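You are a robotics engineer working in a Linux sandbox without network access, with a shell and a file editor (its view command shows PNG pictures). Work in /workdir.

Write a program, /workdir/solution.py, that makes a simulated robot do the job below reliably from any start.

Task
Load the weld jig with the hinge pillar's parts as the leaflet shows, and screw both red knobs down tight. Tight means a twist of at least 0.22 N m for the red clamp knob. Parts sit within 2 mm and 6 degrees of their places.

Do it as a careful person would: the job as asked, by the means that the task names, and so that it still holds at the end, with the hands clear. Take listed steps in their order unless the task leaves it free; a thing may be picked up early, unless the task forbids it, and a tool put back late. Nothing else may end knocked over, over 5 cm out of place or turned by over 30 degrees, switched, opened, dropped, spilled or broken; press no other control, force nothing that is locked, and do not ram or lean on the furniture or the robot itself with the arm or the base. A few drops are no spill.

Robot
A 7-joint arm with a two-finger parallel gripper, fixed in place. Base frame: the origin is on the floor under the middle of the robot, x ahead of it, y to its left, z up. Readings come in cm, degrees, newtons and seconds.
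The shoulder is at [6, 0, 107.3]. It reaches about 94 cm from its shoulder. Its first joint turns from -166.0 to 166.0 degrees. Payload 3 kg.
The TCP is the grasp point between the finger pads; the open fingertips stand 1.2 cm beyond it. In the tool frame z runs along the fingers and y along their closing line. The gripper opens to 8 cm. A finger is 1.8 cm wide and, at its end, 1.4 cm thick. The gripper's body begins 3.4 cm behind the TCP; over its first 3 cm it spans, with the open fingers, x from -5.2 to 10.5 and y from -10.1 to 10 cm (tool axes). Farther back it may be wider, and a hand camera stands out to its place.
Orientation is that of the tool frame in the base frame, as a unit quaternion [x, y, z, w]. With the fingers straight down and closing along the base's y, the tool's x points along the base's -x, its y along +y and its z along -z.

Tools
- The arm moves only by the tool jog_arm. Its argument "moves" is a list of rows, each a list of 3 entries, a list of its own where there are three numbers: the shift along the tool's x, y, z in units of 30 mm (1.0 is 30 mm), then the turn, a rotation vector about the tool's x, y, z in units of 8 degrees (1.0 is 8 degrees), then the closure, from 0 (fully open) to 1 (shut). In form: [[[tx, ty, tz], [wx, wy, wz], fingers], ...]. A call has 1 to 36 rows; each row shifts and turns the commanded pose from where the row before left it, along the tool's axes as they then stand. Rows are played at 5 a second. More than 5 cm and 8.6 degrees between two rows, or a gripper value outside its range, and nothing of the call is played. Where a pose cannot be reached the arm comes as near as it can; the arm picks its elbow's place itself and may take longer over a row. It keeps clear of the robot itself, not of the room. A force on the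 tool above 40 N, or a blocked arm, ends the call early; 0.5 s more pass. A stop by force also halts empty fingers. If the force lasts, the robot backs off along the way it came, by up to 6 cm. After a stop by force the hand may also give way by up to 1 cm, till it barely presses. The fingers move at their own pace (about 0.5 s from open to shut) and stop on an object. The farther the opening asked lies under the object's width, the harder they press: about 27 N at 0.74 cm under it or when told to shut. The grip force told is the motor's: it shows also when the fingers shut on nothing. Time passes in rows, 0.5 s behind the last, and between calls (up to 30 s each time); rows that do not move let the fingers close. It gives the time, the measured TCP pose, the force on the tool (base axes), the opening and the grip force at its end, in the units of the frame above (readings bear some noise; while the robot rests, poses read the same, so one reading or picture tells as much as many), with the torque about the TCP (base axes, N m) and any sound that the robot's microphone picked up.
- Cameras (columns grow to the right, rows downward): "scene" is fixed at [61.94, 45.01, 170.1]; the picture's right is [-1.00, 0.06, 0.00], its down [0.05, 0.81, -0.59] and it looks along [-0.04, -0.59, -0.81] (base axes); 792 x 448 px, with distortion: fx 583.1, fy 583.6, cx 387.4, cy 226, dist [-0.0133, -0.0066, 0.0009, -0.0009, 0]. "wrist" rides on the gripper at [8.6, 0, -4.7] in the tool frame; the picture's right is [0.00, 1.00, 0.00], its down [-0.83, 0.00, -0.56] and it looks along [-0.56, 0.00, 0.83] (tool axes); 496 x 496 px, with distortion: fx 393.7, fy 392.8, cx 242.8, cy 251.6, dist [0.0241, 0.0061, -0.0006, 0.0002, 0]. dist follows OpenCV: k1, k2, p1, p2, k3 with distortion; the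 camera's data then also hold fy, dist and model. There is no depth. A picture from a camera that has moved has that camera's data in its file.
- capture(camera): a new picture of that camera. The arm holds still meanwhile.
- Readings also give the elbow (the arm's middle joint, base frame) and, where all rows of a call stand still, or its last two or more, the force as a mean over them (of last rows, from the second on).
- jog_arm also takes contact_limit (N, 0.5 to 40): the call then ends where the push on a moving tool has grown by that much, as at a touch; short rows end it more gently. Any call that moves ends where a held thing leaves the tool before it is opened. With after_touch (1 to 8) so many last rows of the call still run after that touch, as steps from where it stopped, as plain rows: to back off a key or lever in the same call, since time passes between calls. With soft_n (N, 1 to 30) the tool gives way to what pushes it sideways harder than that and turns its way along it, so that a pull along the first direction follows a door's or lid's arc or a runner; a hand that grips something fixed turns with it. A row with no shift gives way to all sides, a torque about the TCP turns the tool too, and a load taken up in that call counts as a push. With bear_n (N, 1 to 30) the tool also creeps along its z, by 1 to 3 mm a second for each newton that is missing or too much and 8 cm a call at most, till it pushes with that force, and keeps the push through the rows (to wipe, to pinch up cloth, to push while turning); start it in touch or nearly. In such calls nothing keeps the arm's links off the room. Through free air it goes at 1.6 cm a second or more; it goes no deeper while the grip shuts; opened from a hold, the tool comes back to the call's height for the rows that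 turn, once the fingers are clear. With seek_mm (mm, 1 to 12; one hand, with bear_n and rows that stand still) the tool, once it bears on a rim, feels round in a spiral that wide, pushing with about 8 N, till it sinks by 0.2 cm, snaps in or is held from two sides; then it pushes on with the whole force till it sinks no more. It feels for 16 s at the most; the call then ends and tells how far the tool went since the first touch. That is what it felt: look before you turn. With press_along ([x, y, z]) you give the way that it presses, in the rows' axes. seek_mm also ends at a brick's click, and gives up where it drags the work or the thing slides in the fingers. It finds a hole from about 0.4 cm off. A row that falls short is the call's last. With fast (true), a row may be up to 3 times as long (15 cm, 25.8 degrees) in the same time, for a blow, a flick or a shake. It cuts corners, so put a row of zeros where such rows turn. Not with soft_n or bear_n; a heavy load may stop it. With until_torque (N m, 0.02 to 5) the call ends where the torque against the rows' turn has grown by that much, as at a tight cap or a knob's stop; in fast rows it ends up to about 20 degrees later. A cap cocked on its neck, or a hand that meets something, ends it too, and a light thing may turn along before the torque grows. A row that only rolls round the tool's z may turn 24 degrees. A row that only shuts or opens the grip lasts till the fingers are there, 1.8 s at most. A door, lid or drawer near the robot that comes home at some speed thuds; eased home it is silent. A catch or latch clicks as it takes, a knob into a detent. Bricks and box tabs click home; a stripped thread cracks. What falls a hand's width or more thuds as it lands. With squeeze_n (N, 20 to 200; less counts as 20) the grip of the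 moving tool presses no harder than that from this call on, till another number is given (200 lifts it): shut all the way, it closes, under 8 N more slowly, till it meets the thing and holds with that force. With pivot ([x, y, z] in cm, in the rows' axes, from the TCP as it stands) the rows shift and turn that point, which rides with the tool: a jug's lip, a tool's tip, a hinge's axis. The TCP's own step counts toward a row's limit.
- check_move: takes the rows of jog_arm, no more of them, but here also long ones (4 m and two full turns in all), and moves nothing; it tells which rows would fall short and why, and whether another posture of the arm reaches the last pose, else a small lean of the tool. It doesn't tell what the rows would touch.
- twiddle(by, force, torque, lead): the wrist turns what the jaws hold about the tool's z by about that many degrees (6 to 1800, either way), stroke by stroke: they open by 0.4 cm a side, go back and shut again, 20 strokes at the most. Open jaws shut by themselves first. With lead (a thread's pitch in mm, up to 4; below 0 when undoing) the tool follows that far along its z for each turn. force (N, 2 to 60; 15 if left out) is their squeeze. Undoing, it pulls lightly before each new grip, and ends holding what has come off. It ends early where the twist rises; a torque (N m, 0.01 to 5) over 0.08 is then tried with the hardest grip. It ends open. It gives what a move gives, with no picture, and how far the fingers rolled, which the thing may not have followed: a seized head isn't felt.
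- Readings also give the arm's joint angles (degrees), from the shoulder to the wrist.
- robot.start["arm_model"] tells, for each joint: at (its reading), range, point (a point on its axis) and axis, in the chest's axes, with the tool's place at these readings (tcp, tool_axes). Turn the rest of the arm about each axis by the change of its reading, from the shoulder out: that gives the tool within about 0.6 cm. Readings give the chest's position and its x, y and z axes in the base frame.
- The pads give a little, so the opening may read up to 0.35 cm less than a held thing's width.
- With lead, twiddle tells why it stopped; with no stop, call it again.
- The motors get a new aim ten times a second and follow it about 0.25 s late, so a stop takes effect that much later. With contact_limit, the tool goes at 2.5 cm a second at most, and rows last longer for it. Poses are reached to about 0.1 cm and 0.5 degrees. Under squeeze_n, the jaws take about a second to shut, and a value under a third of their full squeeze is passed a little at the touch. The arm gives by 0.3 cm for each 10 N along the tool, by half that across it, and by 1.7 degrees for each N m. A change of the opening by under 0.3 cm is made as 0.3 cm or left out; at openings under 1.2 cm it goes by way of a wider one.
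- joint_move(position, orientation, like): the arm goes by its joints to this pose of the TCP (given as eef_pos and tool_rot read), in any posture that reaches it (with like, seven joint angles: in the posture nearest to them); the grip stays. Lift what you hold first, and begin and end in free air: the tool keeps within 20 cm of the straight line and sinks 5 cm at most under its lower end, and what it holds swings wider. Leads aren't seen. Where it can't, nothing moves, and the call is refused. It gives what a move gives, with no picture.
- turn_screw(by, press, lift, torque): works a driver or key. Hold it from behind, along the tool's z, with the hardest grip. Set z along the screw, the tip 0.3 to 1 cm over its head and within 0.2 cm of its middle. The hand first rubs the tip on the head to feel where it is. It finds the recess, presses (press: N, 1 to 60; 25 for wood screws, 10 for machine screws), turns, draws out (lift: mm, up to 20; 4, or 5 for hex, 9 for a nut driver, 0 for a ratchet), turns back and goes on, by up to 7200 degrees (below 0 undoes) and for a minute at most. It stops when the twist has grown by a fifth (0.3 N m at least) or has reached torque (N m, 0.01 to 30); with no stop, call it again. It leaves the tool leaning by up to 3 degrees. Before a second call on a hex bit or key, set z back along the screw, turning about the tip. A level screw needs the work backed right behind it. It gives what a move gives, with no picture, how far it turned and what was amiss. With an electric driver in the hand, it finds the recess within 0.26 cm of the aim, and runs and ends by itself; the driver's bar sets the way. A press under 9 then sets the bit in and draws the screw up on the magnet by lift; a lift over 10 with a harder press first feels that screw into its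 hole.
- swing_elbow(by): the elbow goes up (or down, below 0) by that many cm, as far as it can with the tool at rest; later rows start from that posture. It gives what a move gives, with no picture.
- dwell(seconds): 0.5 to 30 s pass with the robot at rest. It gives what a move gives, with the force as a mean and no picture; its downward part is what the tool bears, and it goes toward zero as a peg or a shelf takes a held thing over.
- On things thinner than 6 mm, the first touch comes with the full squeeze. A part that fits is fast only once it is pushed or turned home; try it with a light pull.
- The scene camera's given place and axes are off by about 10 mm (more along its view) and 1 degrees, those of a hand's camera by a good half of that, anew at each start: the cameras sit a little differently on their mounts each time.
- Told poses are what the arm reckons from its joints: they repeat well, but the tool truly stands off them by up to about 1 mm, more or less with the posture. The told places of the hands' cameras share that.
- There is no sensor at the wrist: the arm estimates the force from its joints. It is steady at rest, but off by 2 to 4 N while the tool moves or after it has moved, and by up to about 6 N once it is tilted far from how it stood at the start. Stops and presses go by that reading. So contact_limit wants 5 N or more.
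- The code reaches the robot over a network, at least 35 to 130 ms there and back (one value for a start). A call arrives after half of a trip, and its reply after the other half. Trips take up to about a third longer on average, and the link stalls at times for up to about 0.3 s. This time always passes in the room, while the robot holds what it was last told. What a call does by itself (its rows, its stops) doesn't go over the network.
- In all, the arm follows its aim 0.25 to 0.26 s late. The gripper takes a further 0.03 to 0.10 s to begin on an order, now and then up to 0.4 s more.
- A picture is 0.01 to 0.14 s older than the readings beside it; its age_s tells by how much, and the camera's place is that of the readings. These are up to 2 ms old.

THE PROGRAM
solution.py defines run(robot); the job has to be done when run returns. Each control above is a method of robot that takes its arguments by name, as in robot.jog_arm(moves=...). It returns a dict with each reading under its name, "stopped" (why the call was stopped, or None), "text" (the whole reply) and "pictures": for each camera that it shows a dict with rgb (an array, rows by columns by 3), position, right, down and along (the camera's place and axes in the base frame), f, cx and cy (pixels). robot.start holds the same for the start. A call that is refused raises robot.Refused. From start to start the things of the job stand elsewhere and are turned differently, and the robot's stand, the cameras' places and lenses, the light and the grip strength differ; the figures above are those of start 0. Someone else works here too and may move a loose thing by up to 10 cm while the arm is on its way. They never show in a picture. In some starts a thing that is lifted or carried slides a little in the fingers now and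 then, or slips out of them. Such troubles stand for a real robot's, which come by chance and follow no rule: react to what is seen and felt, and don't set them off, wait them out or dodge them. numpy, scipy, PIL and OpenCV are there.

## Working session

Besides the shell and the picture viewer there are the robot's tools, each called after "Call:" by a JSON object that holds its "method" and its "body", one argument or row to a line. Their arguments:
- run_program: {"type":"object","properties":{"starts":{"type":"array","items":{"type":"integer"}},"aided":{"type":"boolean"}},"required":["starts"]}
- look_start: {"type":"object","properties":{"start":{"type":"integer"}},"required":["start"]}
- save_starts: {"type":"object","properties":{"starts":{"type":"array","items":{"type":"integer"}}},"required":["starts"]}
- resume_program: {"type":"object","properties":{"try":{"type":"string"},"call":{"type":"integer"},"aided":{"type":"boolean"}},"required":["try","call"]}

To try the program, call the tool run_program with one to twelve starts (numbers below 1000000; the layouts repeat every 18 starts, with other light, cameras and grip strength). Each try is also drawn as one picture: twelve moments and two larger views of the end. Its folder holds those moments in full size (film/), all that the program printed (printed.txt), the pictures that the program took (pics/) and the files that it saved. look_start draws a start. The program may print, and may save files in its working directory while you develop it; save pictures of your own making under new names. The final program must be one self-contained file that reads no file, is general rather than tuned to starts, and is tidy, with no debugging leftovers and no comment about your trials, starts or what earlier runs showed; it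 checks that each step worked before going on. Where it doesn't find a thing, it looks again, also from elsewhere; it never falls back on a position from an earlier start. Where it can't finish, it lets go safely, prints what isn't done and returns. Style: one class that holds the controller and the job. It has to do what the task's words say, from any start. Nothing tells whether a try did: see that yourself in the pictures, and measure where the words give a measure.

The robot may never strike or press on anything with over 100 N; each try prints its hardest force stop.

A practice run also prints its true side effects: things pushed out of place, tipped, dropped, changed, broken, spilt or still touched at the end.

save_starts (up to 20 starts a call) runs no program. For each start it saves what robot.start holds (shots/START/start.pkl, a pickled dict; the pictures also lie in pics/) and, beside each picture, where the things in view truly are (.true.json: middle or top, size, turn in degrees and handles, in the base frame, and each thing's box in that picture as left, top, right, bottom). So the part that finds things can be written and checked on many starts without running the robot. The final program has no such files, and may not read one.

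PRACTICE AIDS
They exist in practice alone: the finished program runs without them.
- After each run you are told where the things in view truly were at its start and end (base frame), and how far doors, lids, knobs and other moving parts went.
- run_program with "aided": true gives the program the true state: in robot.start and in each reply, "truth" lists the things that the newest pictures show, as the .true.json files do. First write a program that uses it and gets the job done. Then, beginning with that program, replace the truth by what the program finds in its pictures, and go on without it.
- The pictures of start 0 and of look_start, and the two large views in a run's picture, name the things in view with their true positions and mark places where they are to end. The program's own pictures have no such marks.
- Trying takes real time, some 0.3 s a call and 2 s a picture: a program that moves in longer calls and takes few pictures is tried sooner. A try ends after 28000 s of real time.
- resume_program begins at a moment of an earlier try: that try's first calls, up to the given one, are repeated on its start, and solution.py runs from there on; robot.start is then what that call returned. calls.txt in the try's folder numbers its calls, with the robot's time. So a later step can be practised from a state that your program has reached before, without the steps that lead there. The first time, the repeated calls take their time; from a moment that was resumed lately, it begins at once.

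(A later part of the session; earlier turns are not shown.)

```bash
cd /workdir && cat src/b_motion.py
```

```text
class JigLoader:
    """Moves the arm, reads the wrist camera and loads the jig step by step."""

    def __init__(self, robot):
        self.robot = robot
        self.state = robot.start
        self.bias = np.zeros(3)     # offset of the tool's readings from the camera's
        self.shoulder = np.add(robot.start["chest position"], robot.start["arm_model"]["point"][1])
        self.camera = inv(self.tool) @ self.told_eye(robot.start["pictures"]["wrist"])
        self.mount = np.eye(4)      # correction of the camera's told place
        self.bench = 74.0           # height of the bench top, refined on the jig
        self.opening = 8.0          # the opening asked of the fingers
        self.things = []            # all that has been found, each with its kind and pose
        self.aim = self.tool        # the pose asked of the tool
        self.lost = None            # where a part was last known before it went missing
        self.setbacks = 0           # failed attempts since the last part was fitted
        self.dice = np.random.default_rng(0)
        self.tint = None            # the bench's colour in the pictures
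        self.jig = None
        self.held = None
        self.grasp = None

    # ---------------------------------------------------------------- arm

    @property
    def tool(self):
        turn = Rotation.from_quat(self.state["tool_rot"]).as_rotvec(degrees=True)
        return frame(self.state["eef_pos"] + self.bias, turn)

    def unfold(self, poses):
        """Tool poses as position, heading of the camera's side from the arm's direction, and tilt."""
        axis = np.cross(-UP, poses[..., :3, 2])
        tilt = unit(axis) * angle_between(-UP, poses[..., :3, 2])[..., None]
        heading = bearing((frame(turn=-tilt) @ poses)[..., :3, 0]) - bearing(poses[..., :3, 3] - self.shoulder)
        return np.concatenate([poses[..., :3, 3], (heading[..., None] - 45) % 360 + 45, tilt[..., :2]], -1)

    def fold(self, values):
        heading = values[..., 3] + bearing(values[..., :3] - self.shoulder)
        tilt = np.concatenate([values[..., 4:], 0 * values[..., :1]], -1)
        return frame(values[..., :3], tilt) @ spin(heading) @ frame(turn=(180, 0, 0))

    def strain(self, poses):
        """Cost of the arm's posture at tool poses, elbow up; infinite where they are out of reach."""
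        upper, fore = 32.66, 39.28
        along, side = poses[..., :3, 2], poses[..., :3, 0]
        flange = poses[..., :3, 3] - 20.7 * along - self.shoulder
        forearm = unit(flange * (1, 1, 0))
        for _ in range(8):
            offset = unit(forearm - dot(forearm, along)[..., None] * along)
            wrist = flange - 8.8 * offset
            span = norm(wrist, axis=-1)
            bend = np.arccos(np.clip((span ** 2 + fore ** 2 - upper ** 2) / (2 * span * fore), -1, 1))
            slope = (np.arcsin(wrist[..., 2] / span) - bend - np.radians(12.1))[..., None]
            forearm = unit(wrist * (1, 1, 0)) * np.cos(slope) + UP * np.sin(slope)
        roll = np.degrees(np.arctan2(dot(np.cross(side, offset), along), -dot(offset, side)))
        heading = self.unfold(poses)[..., 3]
        roll = 180 - heading + (roll + heading) % 360 - 180
        spare_roll = np.minimum(164 - np.abs(roll + 45), 175 - np.abs(heading - 225))
        spare_span = upper + fore - span
        flexed = angle_between(forearm, along)
        raising = unit(along - dot(forearm, along)[..., None] * forearm)[..., 2]
        possible = (spare_span > 0.25) & (span > 27) & (spare_roll > 17) & (abs(flexed - 80) < 70) & (raising < 0.1)
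        cost = np.maximum(0, 2.5 - spare_span) * 0.6 + np.maximum(0, 40 - spare_roll) * 0.02
        return np.where(possible, cost + np.maximum(0, 25 - flexed) * 0.03, np.inf)

    def rows(self, path):
        """Rows of jog_arm that lead on through the poses of a path."""
        moves = inv(np.concatenate([self.aim[None], path[:-1]])) @ path
        return [[(move[:3, 3] / 3).tolist(), (turn_of(move) / 8).tolist(), 1 - self.opening / 8] for move in moves]

    def line(self, start, goal, step=4.0):
        """Poses on the straight way from start to goal, a row apart."""
        turn = turn_of(inv(start) @ goal)
        shift = goal[:3, 3] - start[:3, 3]
        count = int(max(1, np.ceil(norm(shift) / step), np.ceil(norm(turn) / min(7.5, 3 * step))))
        share = np.arange(1, count + 1)[:, None] / count
        return frame(share * shift) @ start @ frame(turn=share * turn)

    def follow(self, path, **limits):
        """Plays a path; returns why it was stopped, or None. Of the tool's miss at the end, only
        what goes beyond the joints' friction is taken as an error of the pose asked."""
        rows = self.rows(path)
        for first in range(0, len(rows), 36):
            self.state = self.robot.jog_arm(moves=rows[first:first + 36], **limits)
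            if self.state["stopped"]:
                self.aim = self.tool
                return self.state["stopped"]
        miss = inv(path[-1]) @ self.tool
        shift, turn = miss[:3, 3], turn_of(miss)
        self.aim = path[-1] @ frame(shift - 0.6 * np.clip(shift, -0.06, 0.06), turn - 0.6 * np.clip(turn, -0.35, 0.35))
        return None

    def glide(self, goal, step=2.0, **limits):
        return self.follow(self.line(self.aim, goal, step), **limits)

    def rise(self, height, step=0.8):
        self.glide(raised(self.aim, height), step)

    def feel(self, goal, step=0.45, limit=7):
        """Moves slowly to a pose; tells whether it got there without a touch."""
        return not self.glide(goal, step, contact_limit=limit)

    def set_fingers(self, opening):
        self.opening = opening
        self.state = self.robot.jog_arm(moves=[[[0, 0, 0], [0, 0, 0], 1 - opening / 8]])

    # ---------------------------------------------------------------- room to move

    def obstacles(self, without=None):
        """Points on the surfaces of all known things, and on a fence behind the leaflet."""
        clouds = [carry(thing.pose, MODELS[thing.kind].surface) for thing in self.things
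                  if thing is not without and thing is not self.held]
        for thing in self.things:
            if thing.kind == "leaflet":
                behind = frame(carry(thing.pose, np.array([[0, 0, 29.7]]))[0], bearing(thing.pose[:3, 0]) * UP)
                clouds += [carry(thing.pose @ frame((0, -1.2, -0.5)), MODELS["leaflet"].surface),
                           carry(behind, grid(steps(60, 5), [3], steps(25, 5)))]
        return np.vstack([np.zeros((0, 3)), *clouds])

    @staticmethod
    def hand(*openings):
        """Boxes of the hand's half, with the finger swept through the openings."""
        finger = FINGER.copy()
        finger[:, 1] += (min(openings) / 2, max(openings) / 2)
        return np.concatenate([finger, PALM])

    @staticmethod
    def distances(poses, boxes, points):
        """Distance, axis by axis, of each point from boxes that are mirrored across y = 0, at each pose."""
        local = np.moveaxis((points - poses[..., None, :3, 3]) @ poses[..., :3, :3], -1, 0).astype(np.float32, "C")
        local[1] = np.abs(local[1])
        least = np.full(local.shape[1:], np.inf, np.float32)
        for middle, half in zip(boxes.mean(2).tolist(), (np.ptp(boxes, axis=2) / 2).tolist()):
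            apart = [np.abs(local[axis] - middle[axis]) - half[axis] for axis in range(3)]
            least = np.minimum(least, np.maximum(np.maximum(apart[0], apart[1]), apart[2]))
        return least

    def distance(self, poses, boxes, points):
        return self.distances(poses, boxes, points).min(initial=np.inf)

    def headroom(self, poses, boxes):
        """Height of the mirrored boxes' lowest corner over the bench."""
        upward = poses[..., 2, :3].copy()
        upward[..., 1] = -np.abs(upward[..., 1])
        lowest = (upward[..., None, :, None] * boxes).min(-1).sum(-1).min(-1)
        return poses[..., 2, 3] + lowest - self.bench

    @staticmethod
    def lifts(poses, boxes, points, margin=1.45):
        """How far each pose has to go up for the mirrored boxes to pass over all points."""
        local = np.moveaxis((points - poses[:, None, :3, 3]) @ poses[:, :3, :3], -1, 0).astype(np.float32, "C")
        upward = poses[:, 2, :3].T[..., None]
        rate = (1 / np.where(np.abs(upward) < 1e-5, 1e-5, upward)).astype(np.float32, "C")
        lift = np.full(len(poses), -np.inf)
        for box in np.reshape(paired(*boxes.reshape(-1, 6)), (-1, 3, 2, 1, 1)).astype(np.float32):
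            first, second = (local - box[:, 0] + margin) * rate, (local - box[:, 1] - margin) * rate
            enter, leave = np.minimum(first, second).max(0), np.maximum(first, second).min(0)
            lift = np.maximum(lift, leave.max(1, where=leave > enter, initial=-np.inf))
        return lift

    def detours(self, start, end):
        """Ways round: inward for the empty hand, along the jig's front or back with a part."""
        if not self.held:
            middle = (start + end) / 2
            return [[middle + bulge * unit((self.shoulder - middle) * (1, 1, 0))] for bulge in (0, 6, 12)]
        first, last = carry(inv(self.jig.pose), np.array([start, end]))[:, 0]
        corners = [np.clip(first, min(last, -24), max(last, 24)), last]
        return [[]] + [[self.on_jig(x, y) for x in corners[skip:]] for y in (-11.5, 11.5) for skip in (0, 1)]

    def crossing(self, goal, corners, cloud):
        """Poses that lead by some corners to a place over the goal, clear of all things, and their cost.
        A part is carried slowly, and no higher than it has to be."""
        start, end = self.unfold(self.aim), self.unfold(goal)
        corners = np.array([start[:3], *corners, end[:3]])[:, :2]
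        marks = np.r_[0, np.cumsum(norm(np.diff(corners, axis=0), axis=1) + 1e-6)]
        step = 1.8 if self.held else 3.5
        count = int(max(marks[-1] / step, norm(end[3:] - start[3:]) / 6)) + 4
        share = (1 - np.cos(np.linspace(0, np.pi, count))) / 4 + np.linspace(0, 0.5, count)
        values = start + share[:, None] * (end - start)
        values[:, :2] = np.transpose([np.interp(share * marks[-1], marks, each) for each in corners.T])
        poses = self.fold(values)
        loads = [(poses, self.hand(self.state["finger_gap"]))]
        if self.held:
            loads.append((poses @ self.grasp.part, MODELS[self.held.kind].bounds[None]))
        floor = np.max([(2.8 if self.held else 5.2) - self.headroom(*load) for load in loads], 0)
        lift = np.max([floor, *(self.lifts(*load, cloud) for load in loads)], 0)
        heights = values[:, 2] + np.where((share % 1 > 0) & bool(self.held), lift, np.maximum(lift, 0))
        apart = np.abs(np.subtract.outer(np.arange(count), np.arange(count)))
        heights = (heights - 0.8 * step * np.maximum(apart - 1, 0)).max(1)
        over = np.maximum(heights - values[:, 2] - floor, 0)
        values[:, 2] = heights
        poses = self.fold(values)
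        cost = marks[-1] + 50 * np.isinf(self.strain(poses[1:-1])).sum()
        if self.held:
            on_jig = np.abs(carry(inv(self.jig.pose), values[:, :3])[:, :2]) < MODELS["jig"].bounds[:2, 1] + 1
            cost += marks[-1] * (over + 3 * on_jig.all(1)).mean()
        return poses, cost + np.maximum(lift, 0).max()

    def route(self, goal):
        """Path up, across and down to a goal that keeps the hand and its load clear of all things."""
        cloud = self.obstacles()
        cloud = cloud[cloud[:, 2] > self.bench + (1.4 if self.held else 3.8)]
        cloud = cloud[np.argsort(-cloud[:, 2])]
        cloud = cloud[np.unique(np.rint(cloud[:, :2] / 0.5), axis=0, return_index=True)[1]]
        ways = [self.crossing(goal, corners, cloud) for corners in self.detours(self.aim[:3, 3], goal[:3, 3])]
        corners = [self.aim, *min(ways, key=lambda way: way[1])[0], goal]
        return np.concatenate([self.line(*leg, 2.6 if self.held else 4.5) for leg in zip(corners, corners[1:])])

    def travel(self, goal):
        """Goes to a pose through free air; tells whether the tool got there, and with what it held."""
        for _ in range(3):
            stopped = self.follow(self.route(goal))
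            if self.held and not self.holding():
                return False
            if stopped:
                self.rise(3)
            elif self.near(self.tool, goal, 1.2, 3):
                return True
        return False

    @staticmethod
    def near(pose, other, distance, angle):
        offset = inv(other) @ pose
        return norm(offset[:3, 3]) < distance and norm(turn_of(offset)) < angle

    def viewpoints(self, target, distance, slants=(0, 15, 30, 45), headings=range(90, 361, 30)):
        """Tool poses from which the camera looks at a point, the steepest and nearest first."""
        turn, slant = grid(headings, slants).T
        lean = angle_between(UP, self.camera[:3, 2])
        poses = spin(turn + bearing(target - self.shoulder)) @ frame(turn=(180, 0, 0))
        poses = poses @ frame(turn=np.outer(lean - slant, (0, 1, 0)))
        eyes = poses @ self.camera
        poses = frame(target - distance * eyes[:, :3, 2] - eyes[:, :3, 3]) @ poses
        cost = self.strain(poses) + slant / 30 + np.abs(self.unfold(poses) - self.unfold(self.tool))[:, 3] / 200
        cost += [2 * self.hidden(target + circle(0, 0, 0.8, 0, 6), eye).mean() for eye in (poses @ self.camera)[:, :3, 3]]
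        cloud, hand = self.obstacles(), self.hand(0, 8)
        return [poses[i] for i in np.argsort(cost) if np.isfinite(cost[i])
                and self.headroom(poses[i], hand) > 6 and self.distance(poses[i], hand, cloud) > 2]

    def look_at(self, target, distance, **choice):
        """Takes a picture of a point from the best place that can be reached, or returns None."""
        for pose in self.viewpoints(np.asarray(target, float), distance, **choice)[:3]:
            if self.travel(pose):
                return self.look()
        return None
```

```bash
cd /workdir && cat src/c_vision.py
```

```text
    # ---------------------------------------------------------------- pictures

    @staticmethod
    def told_eye(picture):
        axes = Rotation.from_matrix(np.c_[picture["right"], picture["down"], picture["along"]])
        return frame(picture["position"], axes.as_rotvec(degrees=True))

    def look(self):
        """Takes a wrist picture and derives its tints and its field of edge directions."""
        picture = self.robot.capture(camera="wrist")["pictures"]["wrist"]
        lens = np.array([[picture["f"], 0, picture["cx"]], [0, picture["fy"], picture["cy"]], [0, 0, 1.0]])
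        rgb = np.asarray(picture["rgb"], np.float32)
        maps = cv2.initUndistortRectifyMap(lens, np.array(picture["dist"], float), None, lens,
                                           rgb.shape[1::-1], cv2.CV_32FC1)
        image = cv2.GaussianBlur(cv2.remap(rgb, *maps, cv2.INTER_CUBIC, borderMode=cv2.BORDER_REPLICATE), (0, 0), 0.6)
        smooth = np.maximum(cv2.GaussianBlur(image, (0, 0), 0.8), 0)
        across, down = (cv2.Sobel(smooth, -1, *order, scale=1 / 8) for order in ((1, 0), (0, 1)))
        power = dot(across, across) + dot(down, down)
        floor = 5 * np.median(power) + (0.012 * smooth.mean(2)) ** 2 + 0.3
        field = (dot(across, across) - dot(down, down) + 2j * dot(across, down)) / (power + floor)
        levels = np.log(smooth + 8)
        eye = self.told_eye(picture)
        if self.held:
            self.held.pose = eye @ inv(self.camera) @ self.grasp.part
        return SimpleNamespace(image=image, field=field.astype(np.complex64), blurred={}, lens=lens, eye=eye,
                               tool=eye @ inv(self.camera), reading=self.tool, gap=self.state["finger_gap"],
                               red=levels[..., 0] - levels[..., 1], blue=levels[..., 2] - levels[..., 1])

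    def project(self, view, points, pose=np.eye(4)):
        local = carry(inv(view.eye @ self.mount) @ pose, points)
        return local[..., :2] / np.maximum(local[..., 2:], 0.5) * np.diag(view.lens)[:2] + view.lens[:2, 2]

    def back_project(self, view, pixels, height):
        """Points at a height that show at these pixels."""
        eye = view.eye @ self.mount
        rays = np.c_[pixels, np.ones(len(pixels))] @ inv(view.lens).T @ eye[:3, :3].T
        return eye[:3, 3] + rays * (height - eye[2, 3]) / np.minimum(rays[:, 2:], -0.05)

    @staticmethod
    def sample(layer, pixels):
        """Values of a picture's layer at pixels; zero outside the picture."""
        index = np.rint(pixels).astype(int)
        column, row = np.clip(index[..., 0], 0, layer.shape[1] - 1), np.clip(index[..., 1], 0, layer.shape[0] - 1)
        return layer[row, column] * ((column == index[..., 0]) & (row == index[..., 1]))

    @staticmethod
    def screened(points, eye, boxes, rods=(), margin=-0.012):
        """Which points lie behind boxes or rods, as seen from the eye."""
        ray = eye - points
        ray[np.abs(ray) < 1e-9] = 1e-9
        cuts = ((boxes + (-margin, margin))[None] - points[:, None, :, None]) / ray[:, None, :, None]
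        enter, leave = np.minimum(cuts[..., 0], cuts[..., 1]).max(2), np.maximum(cuts[..., 0], cuts[..., 1]).min(2)
        hidden = ((leave > enter) & (leave > 0) & (enter < 1)).any(1)
        for x, y, radius, low, high in rods:
            offset, square = points[:, :2] - (x, y), dot(ray[:, :2], ray[:, :2])
            nearest = -dot(offset, ray[:, :2]) / square
            chord = np.sqrt(np.maximum(nearest ** 2 - (dot(offset, offset) - (radius + margin) ** 2) / square, 0))
            ends = np.sort((np.array([low - margin, high + margin]) - points[:, 2:]) / ray[:, 2:])
            enter, leave = np.maximum(nearest - chord, ends[:, 0]), np.minimum(nearest + chord, ends[:, 1])
            hidden |= (leave > enter) & (leave > 0)
        return hidden

    def finger_boxes(self, view):
        boxes = self.hand(view.gap)[:len(FINGER)].reshape(-1, 6)
        return np.reshape(paired(*boxes), (-1, 3, 2))

    def sketch(self, model, eye, creases=False):
        """Points and tangents on the edges, and on request the other lines, that a model shows to an eye."""
        lines = model.lines if creases else model.edges
        points, tangents = [lines[:, :3]], [lines[:, 3:]]
        for x, y, radius, low, high in model.rods:
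            toward = eye[:2] - (x, y)
            heights = np.arange(low + 0.12, high - 0.2, 0.2)
            for side in (-1, 1):
                angle = np.radians(bearing(toward)) + side * np.arccos(min(1, radius / norm(toward)))
                points.append(grid([x + radius * np.cos(angle)], [y + radius * np.sin(angle)], heights))
                tangents.append(np.tile(UP, (len(heights), 1)))
        points, tangents = np.vstack(points), np.vstack(tangents)
        shown = ~self.screened(points, eye, model.boxes, model.rods)
        return points[shown], tangents[shown]

    def hidden(self, points, eye, without=None):
        """Which points lie behind known things, as seen from the eye."""
        hidden = np.zeros(len(points), bool)
        middle = points.mean(0)
        radius = norm(points - middle, axis=1).max()
        for thing in self.things:
            model, own = MODELS[thing.kind], inv(thing.pose)
            offset = carry(thing.pose, model.middle[None])[0] - middle
            if thing is not without and norm(np.cross(offset, unit(eye - middle))) < model.radius + radius:
                hidden |= self.screened(carry(own, points), carry(own, eye[None])[0], model.boxes, model.rods, -0.06)
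        return hidden

    def outline(self, view, thing, pose, creases=False):
        """Points and tangents on the edges of a thing that a picture would show at this pose."""
        eye = (view.eye @ self.mount)[None, :3, 3]
        points, tangents = self.sketch(MODELS[thing.kind], carry(inv(pose), eye)[0], creases)
        pixels = self.project(view, points, pose)
        shown = np.all((pixels > 4) & (pixels < np.array(view.field.shape[::-1]) - 5), axis=1)
        if shown.any():
            shown &= ~self.hidden(carry(pose, points), eye[0], without=thing)
            shown &= ~self.screened(carry(inv(view.tool) @ pose, points), carry(inv(view.tool), eye)[0],
                                    self.finger_boxes(view), margin=0.08)
        return points[shown], tangents[shown]

    def normals(self, view, points, tangents, pose):
        pixels = self.project(view, points, pose)
        along = unit(self.project(view, points + 0.01 * tangents, pose) - pixels)
        return pixels, along[..., ::-1] * (-1, 1)

    def agreement(self, field, pixels, normals):
        """From 1 where a clear edge with that normal runs through a pixel, to -1 where it runs across."""
        return (self.sample(field, pixels) * (normals[..., 0] - 1j * normals[..., 1]) ** 2).real

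    def match(self, view, thing, pose, reach):
        """Looks for the picture's edge within reach pixels of each point of a thing's outline."""
        points, tangents = self.outline(view, thing, pose)
        if len(points) < 12:
            return None
        pixels, normals = self.normals(view, points, tangents, pose)
        offsets = steps(reach + 1.5, 0.5)
        profile = 0
        for side in (-1, 0, 1):
            spots = ((pixels + side * normals[:, ::-1] * (1, -1))[:, None] + offsets[:, None] * normals[:, None])
            profile = profile + cv2.remap(view.image, spots.astype(np.float32), None, cv2.INTER_CUBIC,
                                          borderMode=cv2.BORDER_REPLICATE)
        slope = norm(profile[:, 3:] - profile[:, :-3], axis=2)
        offsets = (offsets[3:] + offsets[:-3]) / 2
        peaks = (slope[:, 1:-1] >= slope[:, :-2]) & (slope[:, 1:-1] > slope[:, 2:])
        merit = peaks * np.sqrt(slope[:, 1:-1]) * np.exp(-0.5 * (offsets[1:-1] / (0.8 * reach)) ** 2)
        best = merit.argmax(1) + 1
        before, at, after = (slope[np.arange(len(best)), best + shift] for shift in (-1, 0, 1))
        miss = offsets[best] + np.clip(0.25 * (before - after) / np.minimum(before - 2 * at + after, -1e-6), -0.5, 0.5)
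        found = pixels + miss[:, None] * normals
        weight = np.maximum(self.agreement(view.field, found, normals), 0) * peaks.any(1)
        return SimpleNamespace(view=view, points=points, normals=normals, found=found, weight=weight, miss=miss)

    def solve(self, matches, pose, prior, basis, spread, scale, calibrate=False):
        """Pose that best explains matched edges and lies near the prior one. Its spread is given
        along and about the axes of a basis. On request the camera's mount is solved for as well."""
        spread = np.r_[spread[:3], np.radians(spread[3:]), [1, 1, 1, 0.02, 0.02, 0.02] if calibrate else [0] * 6]
        stiffness = 1 / np.maximum(spread, 1e-6) ** 2
        for _ in range(3):
            drift = [inv(basis) @ pose @ inv(prior) @ basis, self.mount if calibrate else np.eye(4)]
            drift = np.concatenate([np.r_[move[:3, 3], np.radians(turn_of(move))] for move in drift])
            hessian, gradient = np.diag(stiffness), stiffness * drift
            for seen in matches:
                eye = seen.view.eye @ self.mount
                local = carry(inv(eye) @ pose, seen.points)
                error = dot(self.project(seen.view, seen.points, pose) - seen.found, seen.normals)
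                pull = seen.normals * np.diag(seen.view.lens)[:2] / local[:, 2:]
                pull = np.c_[pull, -dot(pull, local[:, :2]) / local[:, 2]]
                based = pull @ (inv(eye) @ basis)[:3, :3]
                rates = np.c_[based, np.cross(carry(inv(basis) @ pose, seen.points), based),
                              -pull, -np.cross(local, pull)]
                weight = seen.weight ** 2 / (scale ** 2 + error ** 2) / 6
                hessian += rates.T @ (rates * weight[:, None])
                gradient += rates.T @ (weight * error)
            change = -np.linalg.solve(hessian, gradient)
            pose = basis @ frame(change[:3], np.degrees(change[3:6])) @ inv(basis) @ pose
            if calibrate:
                self.mount = self.mount @ frame(change[6:9], np.degrees(change[9:]))
        return pose

    def fit(self, views, thing, pose, spread, basis=None, prior=None, reaches=(6, 4, 3, 2), calibrate=False):
        """Draws a thing's outline onto the pictures' edges. Returns its pose and the share that fits."""
        basis = frame(pose[:3, 3]) if basis is None else basis
        prior = pose if prior is None else prior
        for reach in (*reaches, None):
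            matches = [seen for view in views if (seen := self.match(view, thing, pose, reach or 2))]
            if not matches:
                return pose, 0.0
            if reach:
                pose = self.solve(matches, pose, prior, basis, spread, 0.25 * reach, calibrate)
        fits = np.concatenate([seen.weight * np.exp(-0.5 * seen.miss ** 2) for seen in matches])
        return pose, float(fits.sum() / max(len(fits), 30))

    @staticmethod
    def blurred(view, blur):
        if blur not in view.blurred:
            view.blurred[blur] = sum(part * cv2.GaussianBlur(layer.copy(), (0, 0), blur) for part, layer in
                                     ((1, view.field.real), (1j, view.field.imag)))
        return view.blurred[blur]

    def scan(self, view, thing, typical, poses, blur):
        """Rough scores of many poses that all show the same edges as a typical one."""
        points, tangents = self.outline(view, thing, typical)
        if len(points) < 12:
            return np.zeros(len(poses))
        chosen = np.linspace(0, len(points) - 1, min(len(points), 120)).astype(int)
        normals = self.normals(view, points[chosen], tangents[chosen], typical)[1]
        return self.agreement(self.blurred(view, blur), self.project(view, points[chosen], poses), normals).mean(1)

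    @staticmethod
    def distinct(model, poses, scores, count, apart):
        """The best poses that lie apart from each other."""
        marks, chosen = carry(poses, grid(*model.bounds)), []
        free = np.isfinite(scores)
        while free.any() and len(chosen) < count:
            chosen.append(np.where(free, scores, -np.inf).argmax())
            free &= norm(marks - marks[chosen[-1]], axis=2).max(1) > apart
        return poses[chosen]

    def locate(self, view, thing, pose, spread, basis=None, step=0.15):
        """Finds a thing near a pose, up to twice its spread away. Returns its pose and the share that fits."""
        model = MODELS[thing.kind]
        basis = frame(pose[:3, 3]) if basis is None else basis
        turn_step = np.degrees(1.5 * step / model.radius)
        ranges = [steps(2 * limit, size) for limit, size in zip(spread, [step] * 3 + [turn_step] * 3)]
        widest = np.argsort([-len(values) for values in ranges])[:3]
        moves = grid(*(values if axis in widest else [0] for axis, values in enumerate(ranges)))
        poses = basis @ frame(moves[:, :3], moves[:, 3:]) @ inv(basis) @ pose
        scores = self.scan(view, thing, pose, poses, 2.0) - 0.004 * np.sum((moves / np.maximum(spread, 1e-6)) ** 2, 1)
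        starts = [pose, *self.distinct(model, poses, scores, 3, 2 * step)]
        return max((self.fit([view], thing, start, spread, basis, pose) for start in starts), key=lambda fit: fit[1])
```

```bash
cd /workdir && cat src/d_find.py
```

```text
    # ---------------------------------------------------------------- finding things

    def spot_jig(self, view):
        """Pose of the jig in a picture, from its two copper blocks, or None."""
        warm = cv2.morphologyEx((view.red - view.blue > 0.3).astype(np.uint8), cv2.MORPH_OPEN, np.ones((3, 3)))
        blocks = []
        for contour in cv2.findContours(warm, cv2.RETR_EXTERNAL, cv2.CHAIN_APPROX_SIMPLE)[0]:
            rim = self.back_project(view, contour[:, 0], self.bench + 2)[:, :2].astype(np.float32)
            middle, sides, _ = cv2.minAreaRect(rim)
            if 2.5 < min(sides) < 6 and 4.5 < max(sides) < 8.5:
                blocks.append(np.array([*middle, self.bench]))
        fits = []
        for first, second in combinations(blocks, 2):
            if abs(norm(first - second) - 21.2) < 2.5:
                middle = (first + second) / 2
                along = (first - second) * np.sign(np.cross(first - second, middle - self.shoulder)[2])
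                pose = frame(middle, bearing(along) * UP)
                fits.append(self.locate(view, SimpleNamespace(kind="jig"), pose, (0.6, 0.6, 1, 1, 1, 2), step=0.3))
        pose, share = max(fits, key=lambda fit: fit[1], default=(None, 0))
        return pose if share > 0.4 else None

    def find_jig(self):
        """Looks over the bench from high up until the jig shows."""
        for radius, direction in product((55, 70, 40), (10, 45, -25, 80, -60)):
            place = self.shoulder * (1, 1, 0) + carry(spin(direction), np.array([[radius, 0, self.bench]]))[0]
            view = self.look_at(place, 55, slants=(15, 25), headings=[180])
            pose = self.spot_jig(view) if view else None
            if pose is not None:
                self.jig = SimpleNamespace(kind="jig", seat=None,
                                           pose=frame((*pose[:2, 3], self.bench), bearing(pose[:3, 0]) * UP))
                self.things.append(self.jig)
                return True
        return False

    def on_jig(self, x, y, z=0.0):
        return carry(self.jig.pose, np.array([[x, y, z]], float))[0]

    def calibrate(self):
        """Looks at the jig from several sides and solves for its pose and the camera's mount."""
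        views, matches = [], []
        for x, distance, slant, heading in ((0, 30, 0, 180), (8, 22, 40, 180), (5, 23, 30, 100),
                                            (-8, 20, 10, 180), (-5, 23, 30, 260), (0, 26, 15, 340)):
            view = self.look_at(self.on_jig(x, 0, 2), distance, slants=[slant], headings=[heading, heading - 15])
            if view:
                pose, share = self.locate(view, self.jig, self.jig.pose, (0.8, 0.8, 0.6, 1, 1, 1), step=0.25)
                if share > 0.35:
                    views.append(view)
                    matches.append(self.match(view, self.jig, pose, 2))
        if len(views) < 4:
            return False
        pose, spread = self.jig.pose, (2, 2, 0.5, 0, 0, 3)
        for scale in (10, 3, 1):
            pose = self.solve(matches, pose, self.jig.pose, frame(pose[:3, 3]), spread, scale, calibrate=True)
        self.jig.pose, share = self.fit(views, self.jig, pose, spread, reaches=(3, 2, 2), calibrate=True)
        self.bench = self.jig.pose[2, 3]
        eyes, readings = np.array([view.eye for view in views]), np.array([view.reading for view in views])
        rates = np.vstack([*(np.c_[reading[:3, :3], np.eye(3)] for reading in readings), 0.3 * np.eye(6)[3:]])
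        offsets = np.linalg.lstsq(rates, np.r_[(eyes - readings)[:, :3, 3].ravel(), 0, 0, 0], rcond=None)[0]
        turn = Rotation.from_matrix((inv(readings) @ eyes)[:, :3, :3]).mean().as_rotvec(degrees=True)
        self.camera, self.bias = frame(offsets[:3], turn), self.bias + offsets[3:]
        self.aim = self.tool
        around = self.project(views[0], grid(steps(16, 0.5), (-8.5, -8, 8, 8.5), [0]), self.jig.pose)
        self.tint = [np.median(self.sample(layer, around)) for layer in (views[0].red, views[0].blue)]
        return share > 0.4

    def find_leaflet(self):
        """Finds the leaflet that stands behind the jig, to keep clear of it."""
        leaflet = SimpleNamespace(kind="leaflet", seat=None)
        for distance, slants in ((58, (30, 40)), (66, (20, 45))):
            view = self.look_at(self.on_jig(0, 26, 8), distance, slants=slants, headings=[180])
            if view:
                foot = self.jig.pose @ frame((0, 22, 0.9))
                leaflet.pose, share = self.locate(view, leaflet, foot @ frame(turn=(-30, 0, 0)),
                                                  (6, 5, 0.3, 2, 0, 7), foot, step=0.5)
                if share > 0.45:
                    self.things.append(leaflet)
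                    return

    def mask(self, view, colour):
        """Pixels that have a colour, judged against the bench's tint."""
        red, blue = view.red - self.tint[0], view.blue - self.tint[1]
        return {"bench": (red < 0.12) & (np.abs(blue) < 0.12),
                "grey": (red + blue > 0.16) & (red > 0.06) & (red < 0.36),
                "brown": (red > 0.24) & (red < 0.7) & (blue > -0.2) & (blue < 0.14),
                "yellow": (red > 0.08) & (blue < -0.12),
                "red": (red > 0.45) & (blue > -0.12)}[colour].astype(np.uint8)

    def unexplained(self, view):
        """Pixels over the bench that show neither the fingers nor a known thing."""
        green = cv2.morphologyEx(self.mask(view, "bench"), cv2.MORPH_OPEN, np.ones((9, 9)))
        area = np.zeros_like(green)
        if green.any():
            cv2.fillConvexPoly(area, cv2.convexHull(cv2.findNonZero(green)), 1)
        area = cv2.dilate(area, np.ones((41, 41)))
        shapes = [(view.tool, grid(*box)) for box in self.finger_boxes(view)]
        shapes += [(thing.pose, corners) for thing in self.things for corners in MODELS[thing.kind].corners]
        for pose, corners in shapes:
            if carry(inv(view.eye) @ pose, corners)[:, 2].min() > 1:
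                outline = cv2.convexHull(np.rint(self.project(view, corners, pose)).astype(np.int32))
                cv2.fillConvexPoly(area, outline, 0)
                cv2.polylines(area, [outline], True, 0, 3)
        return area

    def patches(self, view, kind, step):
        """The unexplained pixels that have a part's colour, and their larger patches, sampled a step apart."""
        model = MODELS[kind]
        mask = cv2.morphologyEx(self.mask(view, model.colour) & self.unexplained(view), cv2.MORPH_OPEN, np.ones((2, 2)))
        scale = view.lens[0, 0] / (view.eye[2, 3] - self.bench)
        filled = cv2.morphologyEx(mask, cv2.MORPH_CLOSE, np.ones((int(1.4 * scale),) * 2))
        _, labels, boxes, _ = cv2.connectedComponentsWithStats(cv2.dilate(filled, np.ones((3, 3))))
        patches = []
        for label, (left, top, width, height, area) in enumerate(boxes[1:], 1):
            if area > 0.2 * scale ** 2 * np.prod(np.sort(np.ptp(model.bounds, axis=1))[:2]):
                pixels = grid(np.arange(left, left + width, step * scale), np.arange(top, top + height, step * scale))
                patches.append(pixels[self.sample(labels, pixels) == label])
        return mask, [patch for patch in patches if len(patch)]

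    def detect(self, view, kind):
        """Adds the parts of a kind that stand upright on the bench in a picture."""
        model, probe = MODELS[kind], SimpleNamespace(kind=kind)
        step, mark = 0.15 + 0.03 * model.radius, model.body.mean(0)
        tips = model.body[(model.body @ grid((-1, 1), (-1, 1), [1]).T).argmax(0)]
        mask, patches = self.patches(view, kind, step)
        for patch in patches:
            marks = frame(self.back_project(view, patch, self.bench + mark[2]))
            poses, scores = [np.zeros((0, 4, 4))], [np.zeros(0)]
            for turn in spin(np.arange(0, 360 / model.folds - 3, np.degrees(1.5 * step / model.radius))):
                trials = marks @ turn @ frame(-mark)
                trials = trials[self.sample(mask, self.project(view, tips, trials)).sum(1) >= len(tips) - 1]
                cover = self.sample(mask, self.project(view, model.body, trials)).mean(1)
                trials, cover = trials[cover > 0.7], cover[cover > 0.7]
                if len(trials):
                    poses.append(trials)
                    scores.append(self.scan(view, probe, trials[len(trials) // 2], trials, 1.5) + 0.3 * cover)
            poses, scores = np.concatenate(poses), np.concatenate(scores)
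            scores[scores < 0.45] = -np.inf
            fits = [self.fit([view], probe, pose, (0.5, 0.5, 0, 0, 0, 8), reaches=(4, 3, 2))
                    for pose in self.distinct(model, poses, scores, 4, 3 * step)]
            for pose, share in sorted(fits, key=lambda fit: -fit[1]):
                if share > 0.5 and not self.occupied(kind, pose):
                    self.note(kind, pose, share, examined=False)

    def note(self, kind, pose, share, examined):
        self.things.append(SimpleNamespace(kind=kind, pose=pose, share=share, examined=examined,
                                           staged=False, seat=None))

    def occupied(self, kind, pose):
        """Whether a part at this pose would overlap a known thing."""
        model = MODELS[kind]
        return any(self.distance(pose, model.bounds[None], carry(other.pose, MODELS[other.kind].body.mean(0)[None])) < 0
                   for other in self.things if other is not self.held)

    def loose(self, kind):
        return [thing for thing in self.things if thing.kind == kind and thing.seat is None]

    def survey(self):
        """Looks along the bench and adds the parts that show, the large ones first."""
        views = [self.look_at(self.on_jig(x, 2), 44, slants=(10, 25, 40)) for x in (-46, -23, 0, 23, 46)]
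        for kind in sorted(SEATS, key=lambda kind: -np.prod(np.ptp(MODELS[kind].bounds, axis=1)[:2])):
            for view in filter(None, views):
                self.detect(view, kind)

    def strip(self, view):
        """Takes the lines of the known things out of a picture's field of edge directions."""
        along, across = grid(steps(4, 0.7), steps(2.1, 0.7)).T
        for thing in self.things:
            pixels, normals = self.normals(view, *self.outline(view, thing, thing.pose, creases=True), thing.pose)
            normals = normals[:, None]
            spots = pixels[:, None] + across[:, None] * normals + along[:, None] * normals[..., ::-1] * (1, -1)
            known = self.agreement(view.field, spots, normals) > 0.6 * np.abs(self.sample(view.field, spots))
            columns, rows = np.rint(spots[known]).astype(int).T
            view.field[rows, columns] = 0

    def votes(self, view, model, poses, places, step):
        """For each of a model's poses about one middle, yields how well its edges show when moved to each place."""
        eye, middle = view.eye @ self.mount, carry(poses[0], model.middle[None])
        cell = max(1, round(0.6 * step * view.lens[0, 0] / norm(middle - eye[:3, 3])))
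        centre = self.project(view, middle)
        half = int(np.abs(self.project(view, model.hull, poses) - centre).max() / cell) + 2
        cells = np.rint(self.project(view, places) / cell).astype(int)
        first, last = cells.min(0), cells.max(0)
        pixels = np.stack(np.meshgrid(*map(np.arange, first - half, last + half + 1)), -1) * cell
        disc = cv2.getStructuringElement(cv2.MORPH_ELLIPSE, (2 * cell + 1,) * 2)
        layers = [cv2.dilate((self.blurred(view, 0.8) * turn).real.astype(np.float32), disc)
                  for turn in np.exp(-0.25j * np.pi * np.arange(8))]
        layers = np.array([np.clip(self.sample(layer, pixels), 0.1, 0.6) - 0.35 for layer in layers], np.float32)
        windows = np.lib.stride_tricks.sliding_window_view(layers, (last - first + 1)[::-1], (1, 2))
        index = (cells - first) @ (1, last[0] - first[0] + 1)
        for pose in poses:
            spots, normals = self.normals(view, *self.sketch(model, (inv(pose) @ eye)[:3, 3]), pose)
            columns, rows = np.rint((spots - centre) / cell).astype(int).T + half
            marked = np.zeros(windows.shape[:3], bool)
            marked[np.rint(bearing(normals) / 22.5).astype(int) % 8, rows, columns] = True
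            yield windows[marked].sum(0).ravel()[index]

    def evidence(self, views, thing, pose):
        """How much of a thing's outline shows in the pictures, less what is missing, as a share of its girth."""
        total = 0
        for view in views:
            seen = self.match(view, thing, pose, 2)
            if seen:
                spots = seen.found - seen.miss[:, None] * seen.normals
                crowd = (norm(spots[:, None] - spots, axis=2) < 5).sum(1)
                scale = view.lens[0, 0] / norm(view.eye[:3, 3] - pose[:3, 3])
                total += np.sum((seen.weight * np.exp(-0.5 * seen.miss ** 2) - 0.35) / crowd) * 8 / scale
        return total / len(views) / (2 * np.pi * MODELS[thing.kind].radius)

    def likely_places(self, views, model, centre, step):
        """Points around a centre, up to where a part can lie, that are in sight and show the part's colour."""
        cloud = self.obstacles()
        top = min(cloud[norm((cloud - centre)[:, :2], axis=1) < 8, 2].max(initial=self.bench) - self.bench, 8)
        places = grid(steps(7, step), steps(7, step), np.arange(0.5, top + min(model.radius, 5) + step, step))
        places += (*centre[:2], self.bench)
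        coloured = np.zeros(len(places))
        for view in views:
            mask = cv2.morphologyEx(self.mask(view, model.colour), cv2.MORPH_OPEN, np.ones((2, 2)))
            coloured += self.sample(cv2.dilate(mask, np.ones((21, 21))), self.project(view, places))
        places = places[coloured >= 2]
        if len(places):
            places = places[~np.all([self.hidden(places + 0.3 * UP, view.eye[:3, 3]) for view in views], 0)]
        return places

    def recognise(self, views, kind, centre):
        """Finds a part that lies in any attitude near a point. Returns its pose and the evidence for it."""
        model, probe = MODELS[kind], SimpleNamespace(kind=kind)
        step = 0.2 + 0.09 * model.radius
        places = self.likely_places(views, model, centre, step)
        if not len(places):
            return None, 0
        sides = [(tilt, side) for tilt in range(0, 91 if kind in ("tube", "channel") else 181, 15) for side in
                 np.linspace(0, 360 / model.folds, 1 + int(23.9 * np.sin(np.radians(tilt)) / model.folds), False)]
        poses = (spin(np.arange(0, 360, 15))[:, None] @ tipped(*np.transpose(sides))).reshape(-1, 4, 4)
        poses = frame(centre) @ poses @ frame(-model.middle)
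        lowest = carry(poses, model.hull)[..., 2].min(1) - centre[2]
        scores = np.zeros(len(poses))
        for i, votes in enumerate(zip(*(self.votes(view, model, poses.copy(), places, step) for view in views))):
            total = np.where(places[:, 2] + lowest[i] > self.bench - step, sum(votes), -np.inf)
            scores[i] = total.max()
            poses[i, :3, 3] += places[total.argmax()] - centre
        fits = []
        for pose in self.distinct(model, poses, scores, 20, 1.2 * step):
            pose = self.fit(views, probe, pose, (1, 1, 1, 15, 15, 15), frame(carry(pose, model.middle[None])[0]),
                            reaches=(9, 7, 5, 4, 3, 2))[0]
            if carry(pose, model.hull)[:, 2].min() > self.bench - 0.4:
                fits.append((pose, self.evidence(views, probe, pose)))
        return max(fits, key=lambda fit: fit[1], default=(None, 0))

    def settle(self, kind, pose):
        """The pose with a round part's x toward its low side, and made exact if the part stands on the bench."""
        model = MODELS[kind]
        if kind == "tube" and pose[2, 2] < 0:
            pose = pose @ frame(2 * model.middle, (180, 0, 0))
        if model.folds > 2:
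            pose = pose @ spin(bearing(-pose[2, :3]))
        if angle_between(UP, pose[:3, 2]) < 10 and pose[2, 3] < self.bench + 0.35:
            middle = carry(pose, model.middle[None])[0]
            pose = frame((*middle[:2], self.bench), bearing(pose[:3, 0]) * UP) @ frame(-model.middle * (1, 1, 0))
        return pose

    def examine(self, kind, place):
        """Looks at a place from three sides for a part of a kind, however it lies; tells whether one was found.
        A faint or far find is looked at once more. Grey parts need more evidence, as the jig is grey too."""
        model, centre = MODELS[kind], np.array([*place[:2], self.bench + 2])
        needed = 0.11 if model.colour == "grey" else 0.05
        self.set_fingers(8)
        for again in (False, True):
            views = [self.look_at(centre, 19 + 1.8 * model.radius - 3 * again, slants=slants, headings=headings)
                     for slants, headings in (((0, 15, 30), (180, 150, 210, 340)), ((30, 40, 20), range(90, 151, 15)),
                                              ((30, 40, 20), range(210, 301, 15)))]
            views = list(filter(None, views))
            for view in views:
                self.strip(view)
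            pose, evidence = self.recognise(views, kind, centre)
            if evidence < needed / 2:
                return False
            looked_at, centre = centre, carry(pose, model.middle[None])[0]
            if evidence > 0.25 and norm(centre - looked_at) < 6:
                break
        if evidence > needed:
            self.note(kind, self.settle(kind, pose), 1.0, examined=True)
        return evidence > needed

    def missing(self, kind):
        return sum(thing.kind == kind for thing in self.things) < len(SEATS[kind])

    def forget(self, thing):
        self.things = [other for other in self.things if other is not thing]
        self.lost = np.array([*carry(thing.pose, MODELS[thing.kind].middle[None])[0, :2], self.bench])

    def leads(self, kind, lost):
        """Yields places where a missing part may be: where it went missing, wherever
        pictures of the bench show its colour, the nearest first, and on the jig."""
        places = [self.on_jig(x, y) for x, y in product((-12, 12, -35, 35, -52, 52), (-8, 14))]
        along_jig = [self.on_jig(x, 0) for x in (0, -12, 12)]
        if lost is not None:
            yield lost
            places = sorted([lost, *places], key=lambda place: norm(place - lost))
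        for number, place in enumerate(places):
            view = self.look_at(place, 38, slants=(10, 25, 40))
            if view:
                patches = [self.back_project(view, patch, self.bench + 1) for patch in self.patches(view, kind, 0.3)[1]]
                spots = [patch.mean(0) for patch in patches if np.ptp(patch, axis=0).max() < 2 * MODELS[kind].radius + 4
                         and np.all(np.abs(carry(inv(self.jig.pose), patch).mean(0)[:2] - (0, 5)) < (58, 25.5))]
                yield from sorted(spots, key=lambda spot: norm(spot - place))
            if number == 0 and lost is not None:
                yield from sorted((spot for spot in along_jig if norm(spot - lost) < 16),
                                  key=lambda spot: norm(spot - lost))
        yield from along_jig

    def search(self, kind):
        """Looks for a part that went missing or, if none did, for all of the kind that are not known."""
        lost, self.lost, tried = self.lost, None, []
        if lost is None and not self.missing(kind):
            return
        for place in self.leads(kind, lost):
            if all(norm((place - other)[:2]) > 3.5 for other in tried):
                if not self.examine(kind, place):
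                    tried.append(place)
                elif lost is not None or not self.missing(kind):
                    return

    def free_spot(self, thing):
        """A place for a thing, well within reach, where a picture shows bare bench, or None."""
        radius = min(MODELS[thing.kind].radius, 9)
        spots = carry(self.jig.pose, grid(steps(44, 2), steps(12, 2) + 2, [0]))
        spots = spots[np.abs(norm((spots - self.shoulder)[:, :2], axis=1) - 56) < 14]
        room = norm(spots[:, None, :2] - self.obstacles()[::5, :2], axis=2).min(1) - radius
        merit = np.minimum(room, 10) - 0.05 * sum(norm(spots - each.pose[:3, 3], axis=1) for each in (thing, self.jig))
        disc = np.vstack([circle(0, 0, ring, 0, 40) for ring in np.arange(0.5, radius + 3, 0.5)])
        for _ in range(4):
            looked_at = spots[merit.argmax()]
            view = self.look_at(looked_at, 38, slants=(10, 25, 40))
            if view:
                bare = self.sample(self.mask(view, "bench"), self.project(view, spots[:, None] + disc)).mean(1) > 0.99
                if (bare & (room > 2)).any():
                    return spots[np.where(bare & (room > 2), merit, -np.inf).argmax()]
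            merit[norm(spots - looked_at, axis=1) < 12] -= 100
        return None
```

```bash
cd /workdir && cat src/e_plan.py
```

```text
    # ---------------------------------------------------------------- choosing a grasp

    def grasps(self, kind, grip):
        """Tool poses on a pair of faces, in the part's frame, and what each costs in firmness."""
        axis, middle, length, height, _ = grip
        faces = frame(middle, {"x": (0, 0, 90), "y": (0, 0, 0), "z": (90, 0, 0)}[axis])
        along, upward, pitch, flip = grid(steps(min(length, 3) + 0.5, 0.5 if length > 1 else 0.2),
                                          steps(height + 1.05, 0.15 if height < 2.5 else 0.4),
                                          np.arange(-180, 180, 7.5),
                                          [0] if MODELS[kind].folds > 1 and grip is GRIPS[kind][0] else (0, 180)).T
        tools = frame(np.c_[along, 0 * along, upward]) @ spin(flip) @ frame(turn=(180, 0, 0))
        tools = tools @ frame(turn=np.outer(pitch, (0, 1, 0)))
        pad = grid(steps(0.8, 0.2), [0], np.arange(-0.5, 1.11, 0.2))
        spots = np.abs(carry(tools, pad))
        touch = np.clip(0.5 + ((length, height) - spots[..., ::2]) / 0.2, 0, 1).prod(-1)
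        area = touch.sum(1)
        centres = touch @ pad / np.maximum(area, 1e-6)[:, None]
        tools = faces @ tools
        lever = dot(carry(tools, centres[:, None])[:, 0] - MODELS[kind].body.mean(0), faces[:3, 0])
        cost = 4 * (1 - area / area.max()) ** 2 + 0.8 * norm(centres - (0, 0, 0.3), axis=1) ** 2
        cost += 1.5 * centres[:, 0] ** 2 + (1.5 if kind == "channel" else 0.08) * lever ** 2
        firm = area > 0.35 * area.max()
        return tools[firm], cost[firm]

    @staticmethod
    def tightness(room):
        return np.where(room < 0.1, np.inf, 8 * np.maximum(0, 0.35 - room) ** 2 + 0.8 * np.maximum(0, 0.6 - room) ** 2)

    def stances(self, poses, tools, boxes, cloud, lean):
        """The ways to have the tool at each grasp of a part that may lie at any of some poses."""
        stances = poses[:, None] @ tools
        cost = np.full(stances.shape[:2], np.inf)
        usable = (stances[..., 2, 2] < -np.cos(np.radians(lean))) & (self.headroom(stances, boxes) > 0.1)
        chosen = stances[usable]
        heading, tilt = self.unfold(chosen)[:, 3], norm(self.unfold(chosen)[:, 4:], axis=1)
        cost[usable] = (self.strain(chosen) + tilt / 60 + (tilt / 60) ** 2 + np.abs(heading - 180) / 300
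                        + self.tightness(self.headroom(chosen, boxes) + 0.15))
        near = norm(cloud[:, None, :2] - np.unique(poses[:, :2, 3].round(), axis=0), axis=2).min(1) < 30
        return SimpleNamespace(poses=stances, cost=cost, boxes=boxes, cloud=cloud[near], room=np.full(cost.shape, 0.6))

    def cheapest(self, cost, sides):
        """The grasp, and its stance on each side, with the least cost. The room around a stance is
        only measured once it leads; the point that comes nearest is then held against all the others."""
        for _ in range(400):
            totals = [side.cost + self.tightness(side.room) for side in sides]
            total = cost + sum(each.min(0) for each in totals)
            best = total.argmin()
            if not np.isfinite(total[best]):
                break
            choice, settled = [each[:, best].argmin() for each in totals], True
            for side, each, stance in zip(sides, totals, choice):
                apart = self.distances(side.poses[stance, best], side.boxes, side.cloud)
                if apart.min(initial=np.inf) < side.room[stance, best] - 0.02:
                    live = np.isfinite(each + total)
                    nearest = self.distances(side.poses[live], side.boxes, side.cloud[[apart.argmin()]])[:, 0]
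                    side.room[live] = np.minimum(side.room[live], nearest)
                    settled = False
            if settled:
                return total[best], best, choice
        return None

    def plan(self, thing, grip, goals, prices, leans, skew=0):
        """Best way to take a thing by a pair of faces and to set it down at one of the goal poses, or None.
        Each goal has its price; the tool may lean so far where it takes and where it puts. With a skew the
        open fingers come down at that angle to the faces and turn the thing as they close."""
        model, width, spread = MODELS[thing.kind], grip[4], thing.kind == "channel"
        take, release = (2.6, 3.4) if spread else (max(width + 1.2, 1.5), max(width + 0.7, 1.3))
        take = min(8, take + abs(skew) / 15)
        tools, cost = self.grasps(thing.kind, grip)
        closing = tools[0, :3, 1]
        starts = thing.pose @ model.twins
        if thing.kind == "tube" and thing.pose[2, 2] < 0.5:
            starts = np.concatenate([starts, starts @ frame(2 * model.middle, (180, 0, 0))])
        starts = starts[np.abs(starts[:, 2, :3] @ closing) < 0.8]
        ends = (goals[:, None] @ model.twins).reshape(-1, 4, 4)
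        kept = np.unique(ends.round(3) + 0, axis=0, return_index=True)[1]
        kept = kept[np.abs(ends[kept, 2, :3] @ closing) < 0.36]
        if not len(starts) or not len(kept):
            return None
        ends, goal = ends[kept], kept // model.folds
        askew = tools.copy()
        askew[:, :3, :3] = (spin(skew) @ tools)[:, :3, :3]
        cloud = self.obstacles(without=thing)
        taking = self.stances(starts, askew, self.hand(width, take), cloud, leans[0])
        able = np.isfinite(taking.cost).any(0)
        if not able.any():
            return None
        tools, askew, cost = tools[able], askew[able], cost[able]
        taking.poses, taking.cost, taking.room = taking.poses[:, able], taking.cost[:, able], taking.room[:, able]
        putting = self.stances(raised(ends, 0.1), tools, self.hand(width, release), cloud, leans[1])
        putting.cost += prices[goal, None]
        across = np.abs(dot(model.surface - grip[1], closing))
        beside = across < width / 2 + 1.2 if spread else across > width / 2 + 0.05
        checks = [(tools, self.hand(take, take if spread else width)[:len(FINGER)], model.surface[beside]),
                  (tools, PALM, model.surface)] + [(askew, self.hand(take), model.surface)] * (skew != 0)
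        sides = [SimpleNamespace(poses=poses[None], cost=np.zeros((1, len(tools))), boxes=boxes, cloud=points,
                                 room=np.full((1, len(tools)), 0.6)) for poses, boxes, points in checks]
        found = self.cheapest(cost + 0.7 * self.setbacks * self.dice.random(len(cost)), [taking, putting, *sides])
        if not found:
            return None
        total, best, (start, end, *_) = found
        return SimpleNamespace(cost=total + abs(skew) / 15, start=starts[start], end=ends[end], goal=goal[end],
                               tool=askew[best], part=inv(tools[best]), width=width, take=take, release=release)

    def plan_fitting(self, thing, seats):
        """Best way to bring a thing straight to one of the seats, or None."""
        goals = np.array([self.seat_pose(seat) for seat in seats])
        prices = 0.01 * norm((goals - thing.pose)[:, :3, 3], axis=1)
        return self.plan(thing, GRIPS[thing.kind][0], goals, prices, (55, 10 if thing.kind == "knob" else 55))

    def landings(self, thing):
        """Yields poses on a level top in which a thing can be let go, and their prices. It may be
        left short of a rest, as long as it falls into that rest by itself."""
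        model, down = MODELS[thing.kind], -thing.pose[2, :3]
        for tilt, side, moves in [(0, 0, 0)] + RESTS.get(thing.kind, []) * (not self.stands(thing)):
            rest = max(tipped(tilt, side) @ model.twins, key=lambda twin: -twin[2, :3] @ down)
            axis, angle = unit(np.cross(down, -rest[2, :3])), angle_between(down, -rest[2, :3])
            for short in (0, 15, 30, 45, 55, 68):
                poses = rest @ frame(turn=np.outer(np.arange(short + 8), axis)) @ frame(-model.balance)
                heights = -carry(poses, model.hull)[..., 2].min(1)
                if short == 0 or (short < angle - 15 and np.all(np.diff(heights[3:]) > 0)):
                    yield raised(poses[short], heights[short]), 10 * moves + short / 25

    def plan_staging(self, thing, spot):
        """Best way to move a thing to a spot on the bench, as near to upright as can be, or None."""
        poses, prices = map(np.array, zip(*self.landings(thing)))
        goals = (frame(spot) @ spin(np.arange(0, 360, 30))[:, None] @ poses).reshape(-1, 4, 4)
        prices, grips = np.tile(prices, 12), GRIPS[thing.kind]
        plans = [self.plan(thing, grips[0], goals, prices, (80, 80))]
        if not plans[0] or plans[0].cost > 3:
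            plans += [self.plan(thing, grip, goals, prices + 1, (80, 80)) for grip in grips[1:]]
            if self.stands(thing) and thing.kind != "channel":
                plans += [self.plan(thing, grips[0], goals, prices, (55, 55), skew) for skew in (-30, -15, 15, 30)]
        return min(filter(None, plans), key=lambda plan: plan.cost, default=None)

    def stands(self, thing):
        """Whether a part stands upright on the bench."""
        return thing.pose[2, 2] > 0.999 and thing.pose[2, 3] < self.bench + 0.1

    def seat_pose(self, seat):
        return self.jig.pose @ frame(seat[:3], seat[3] * UP)
```

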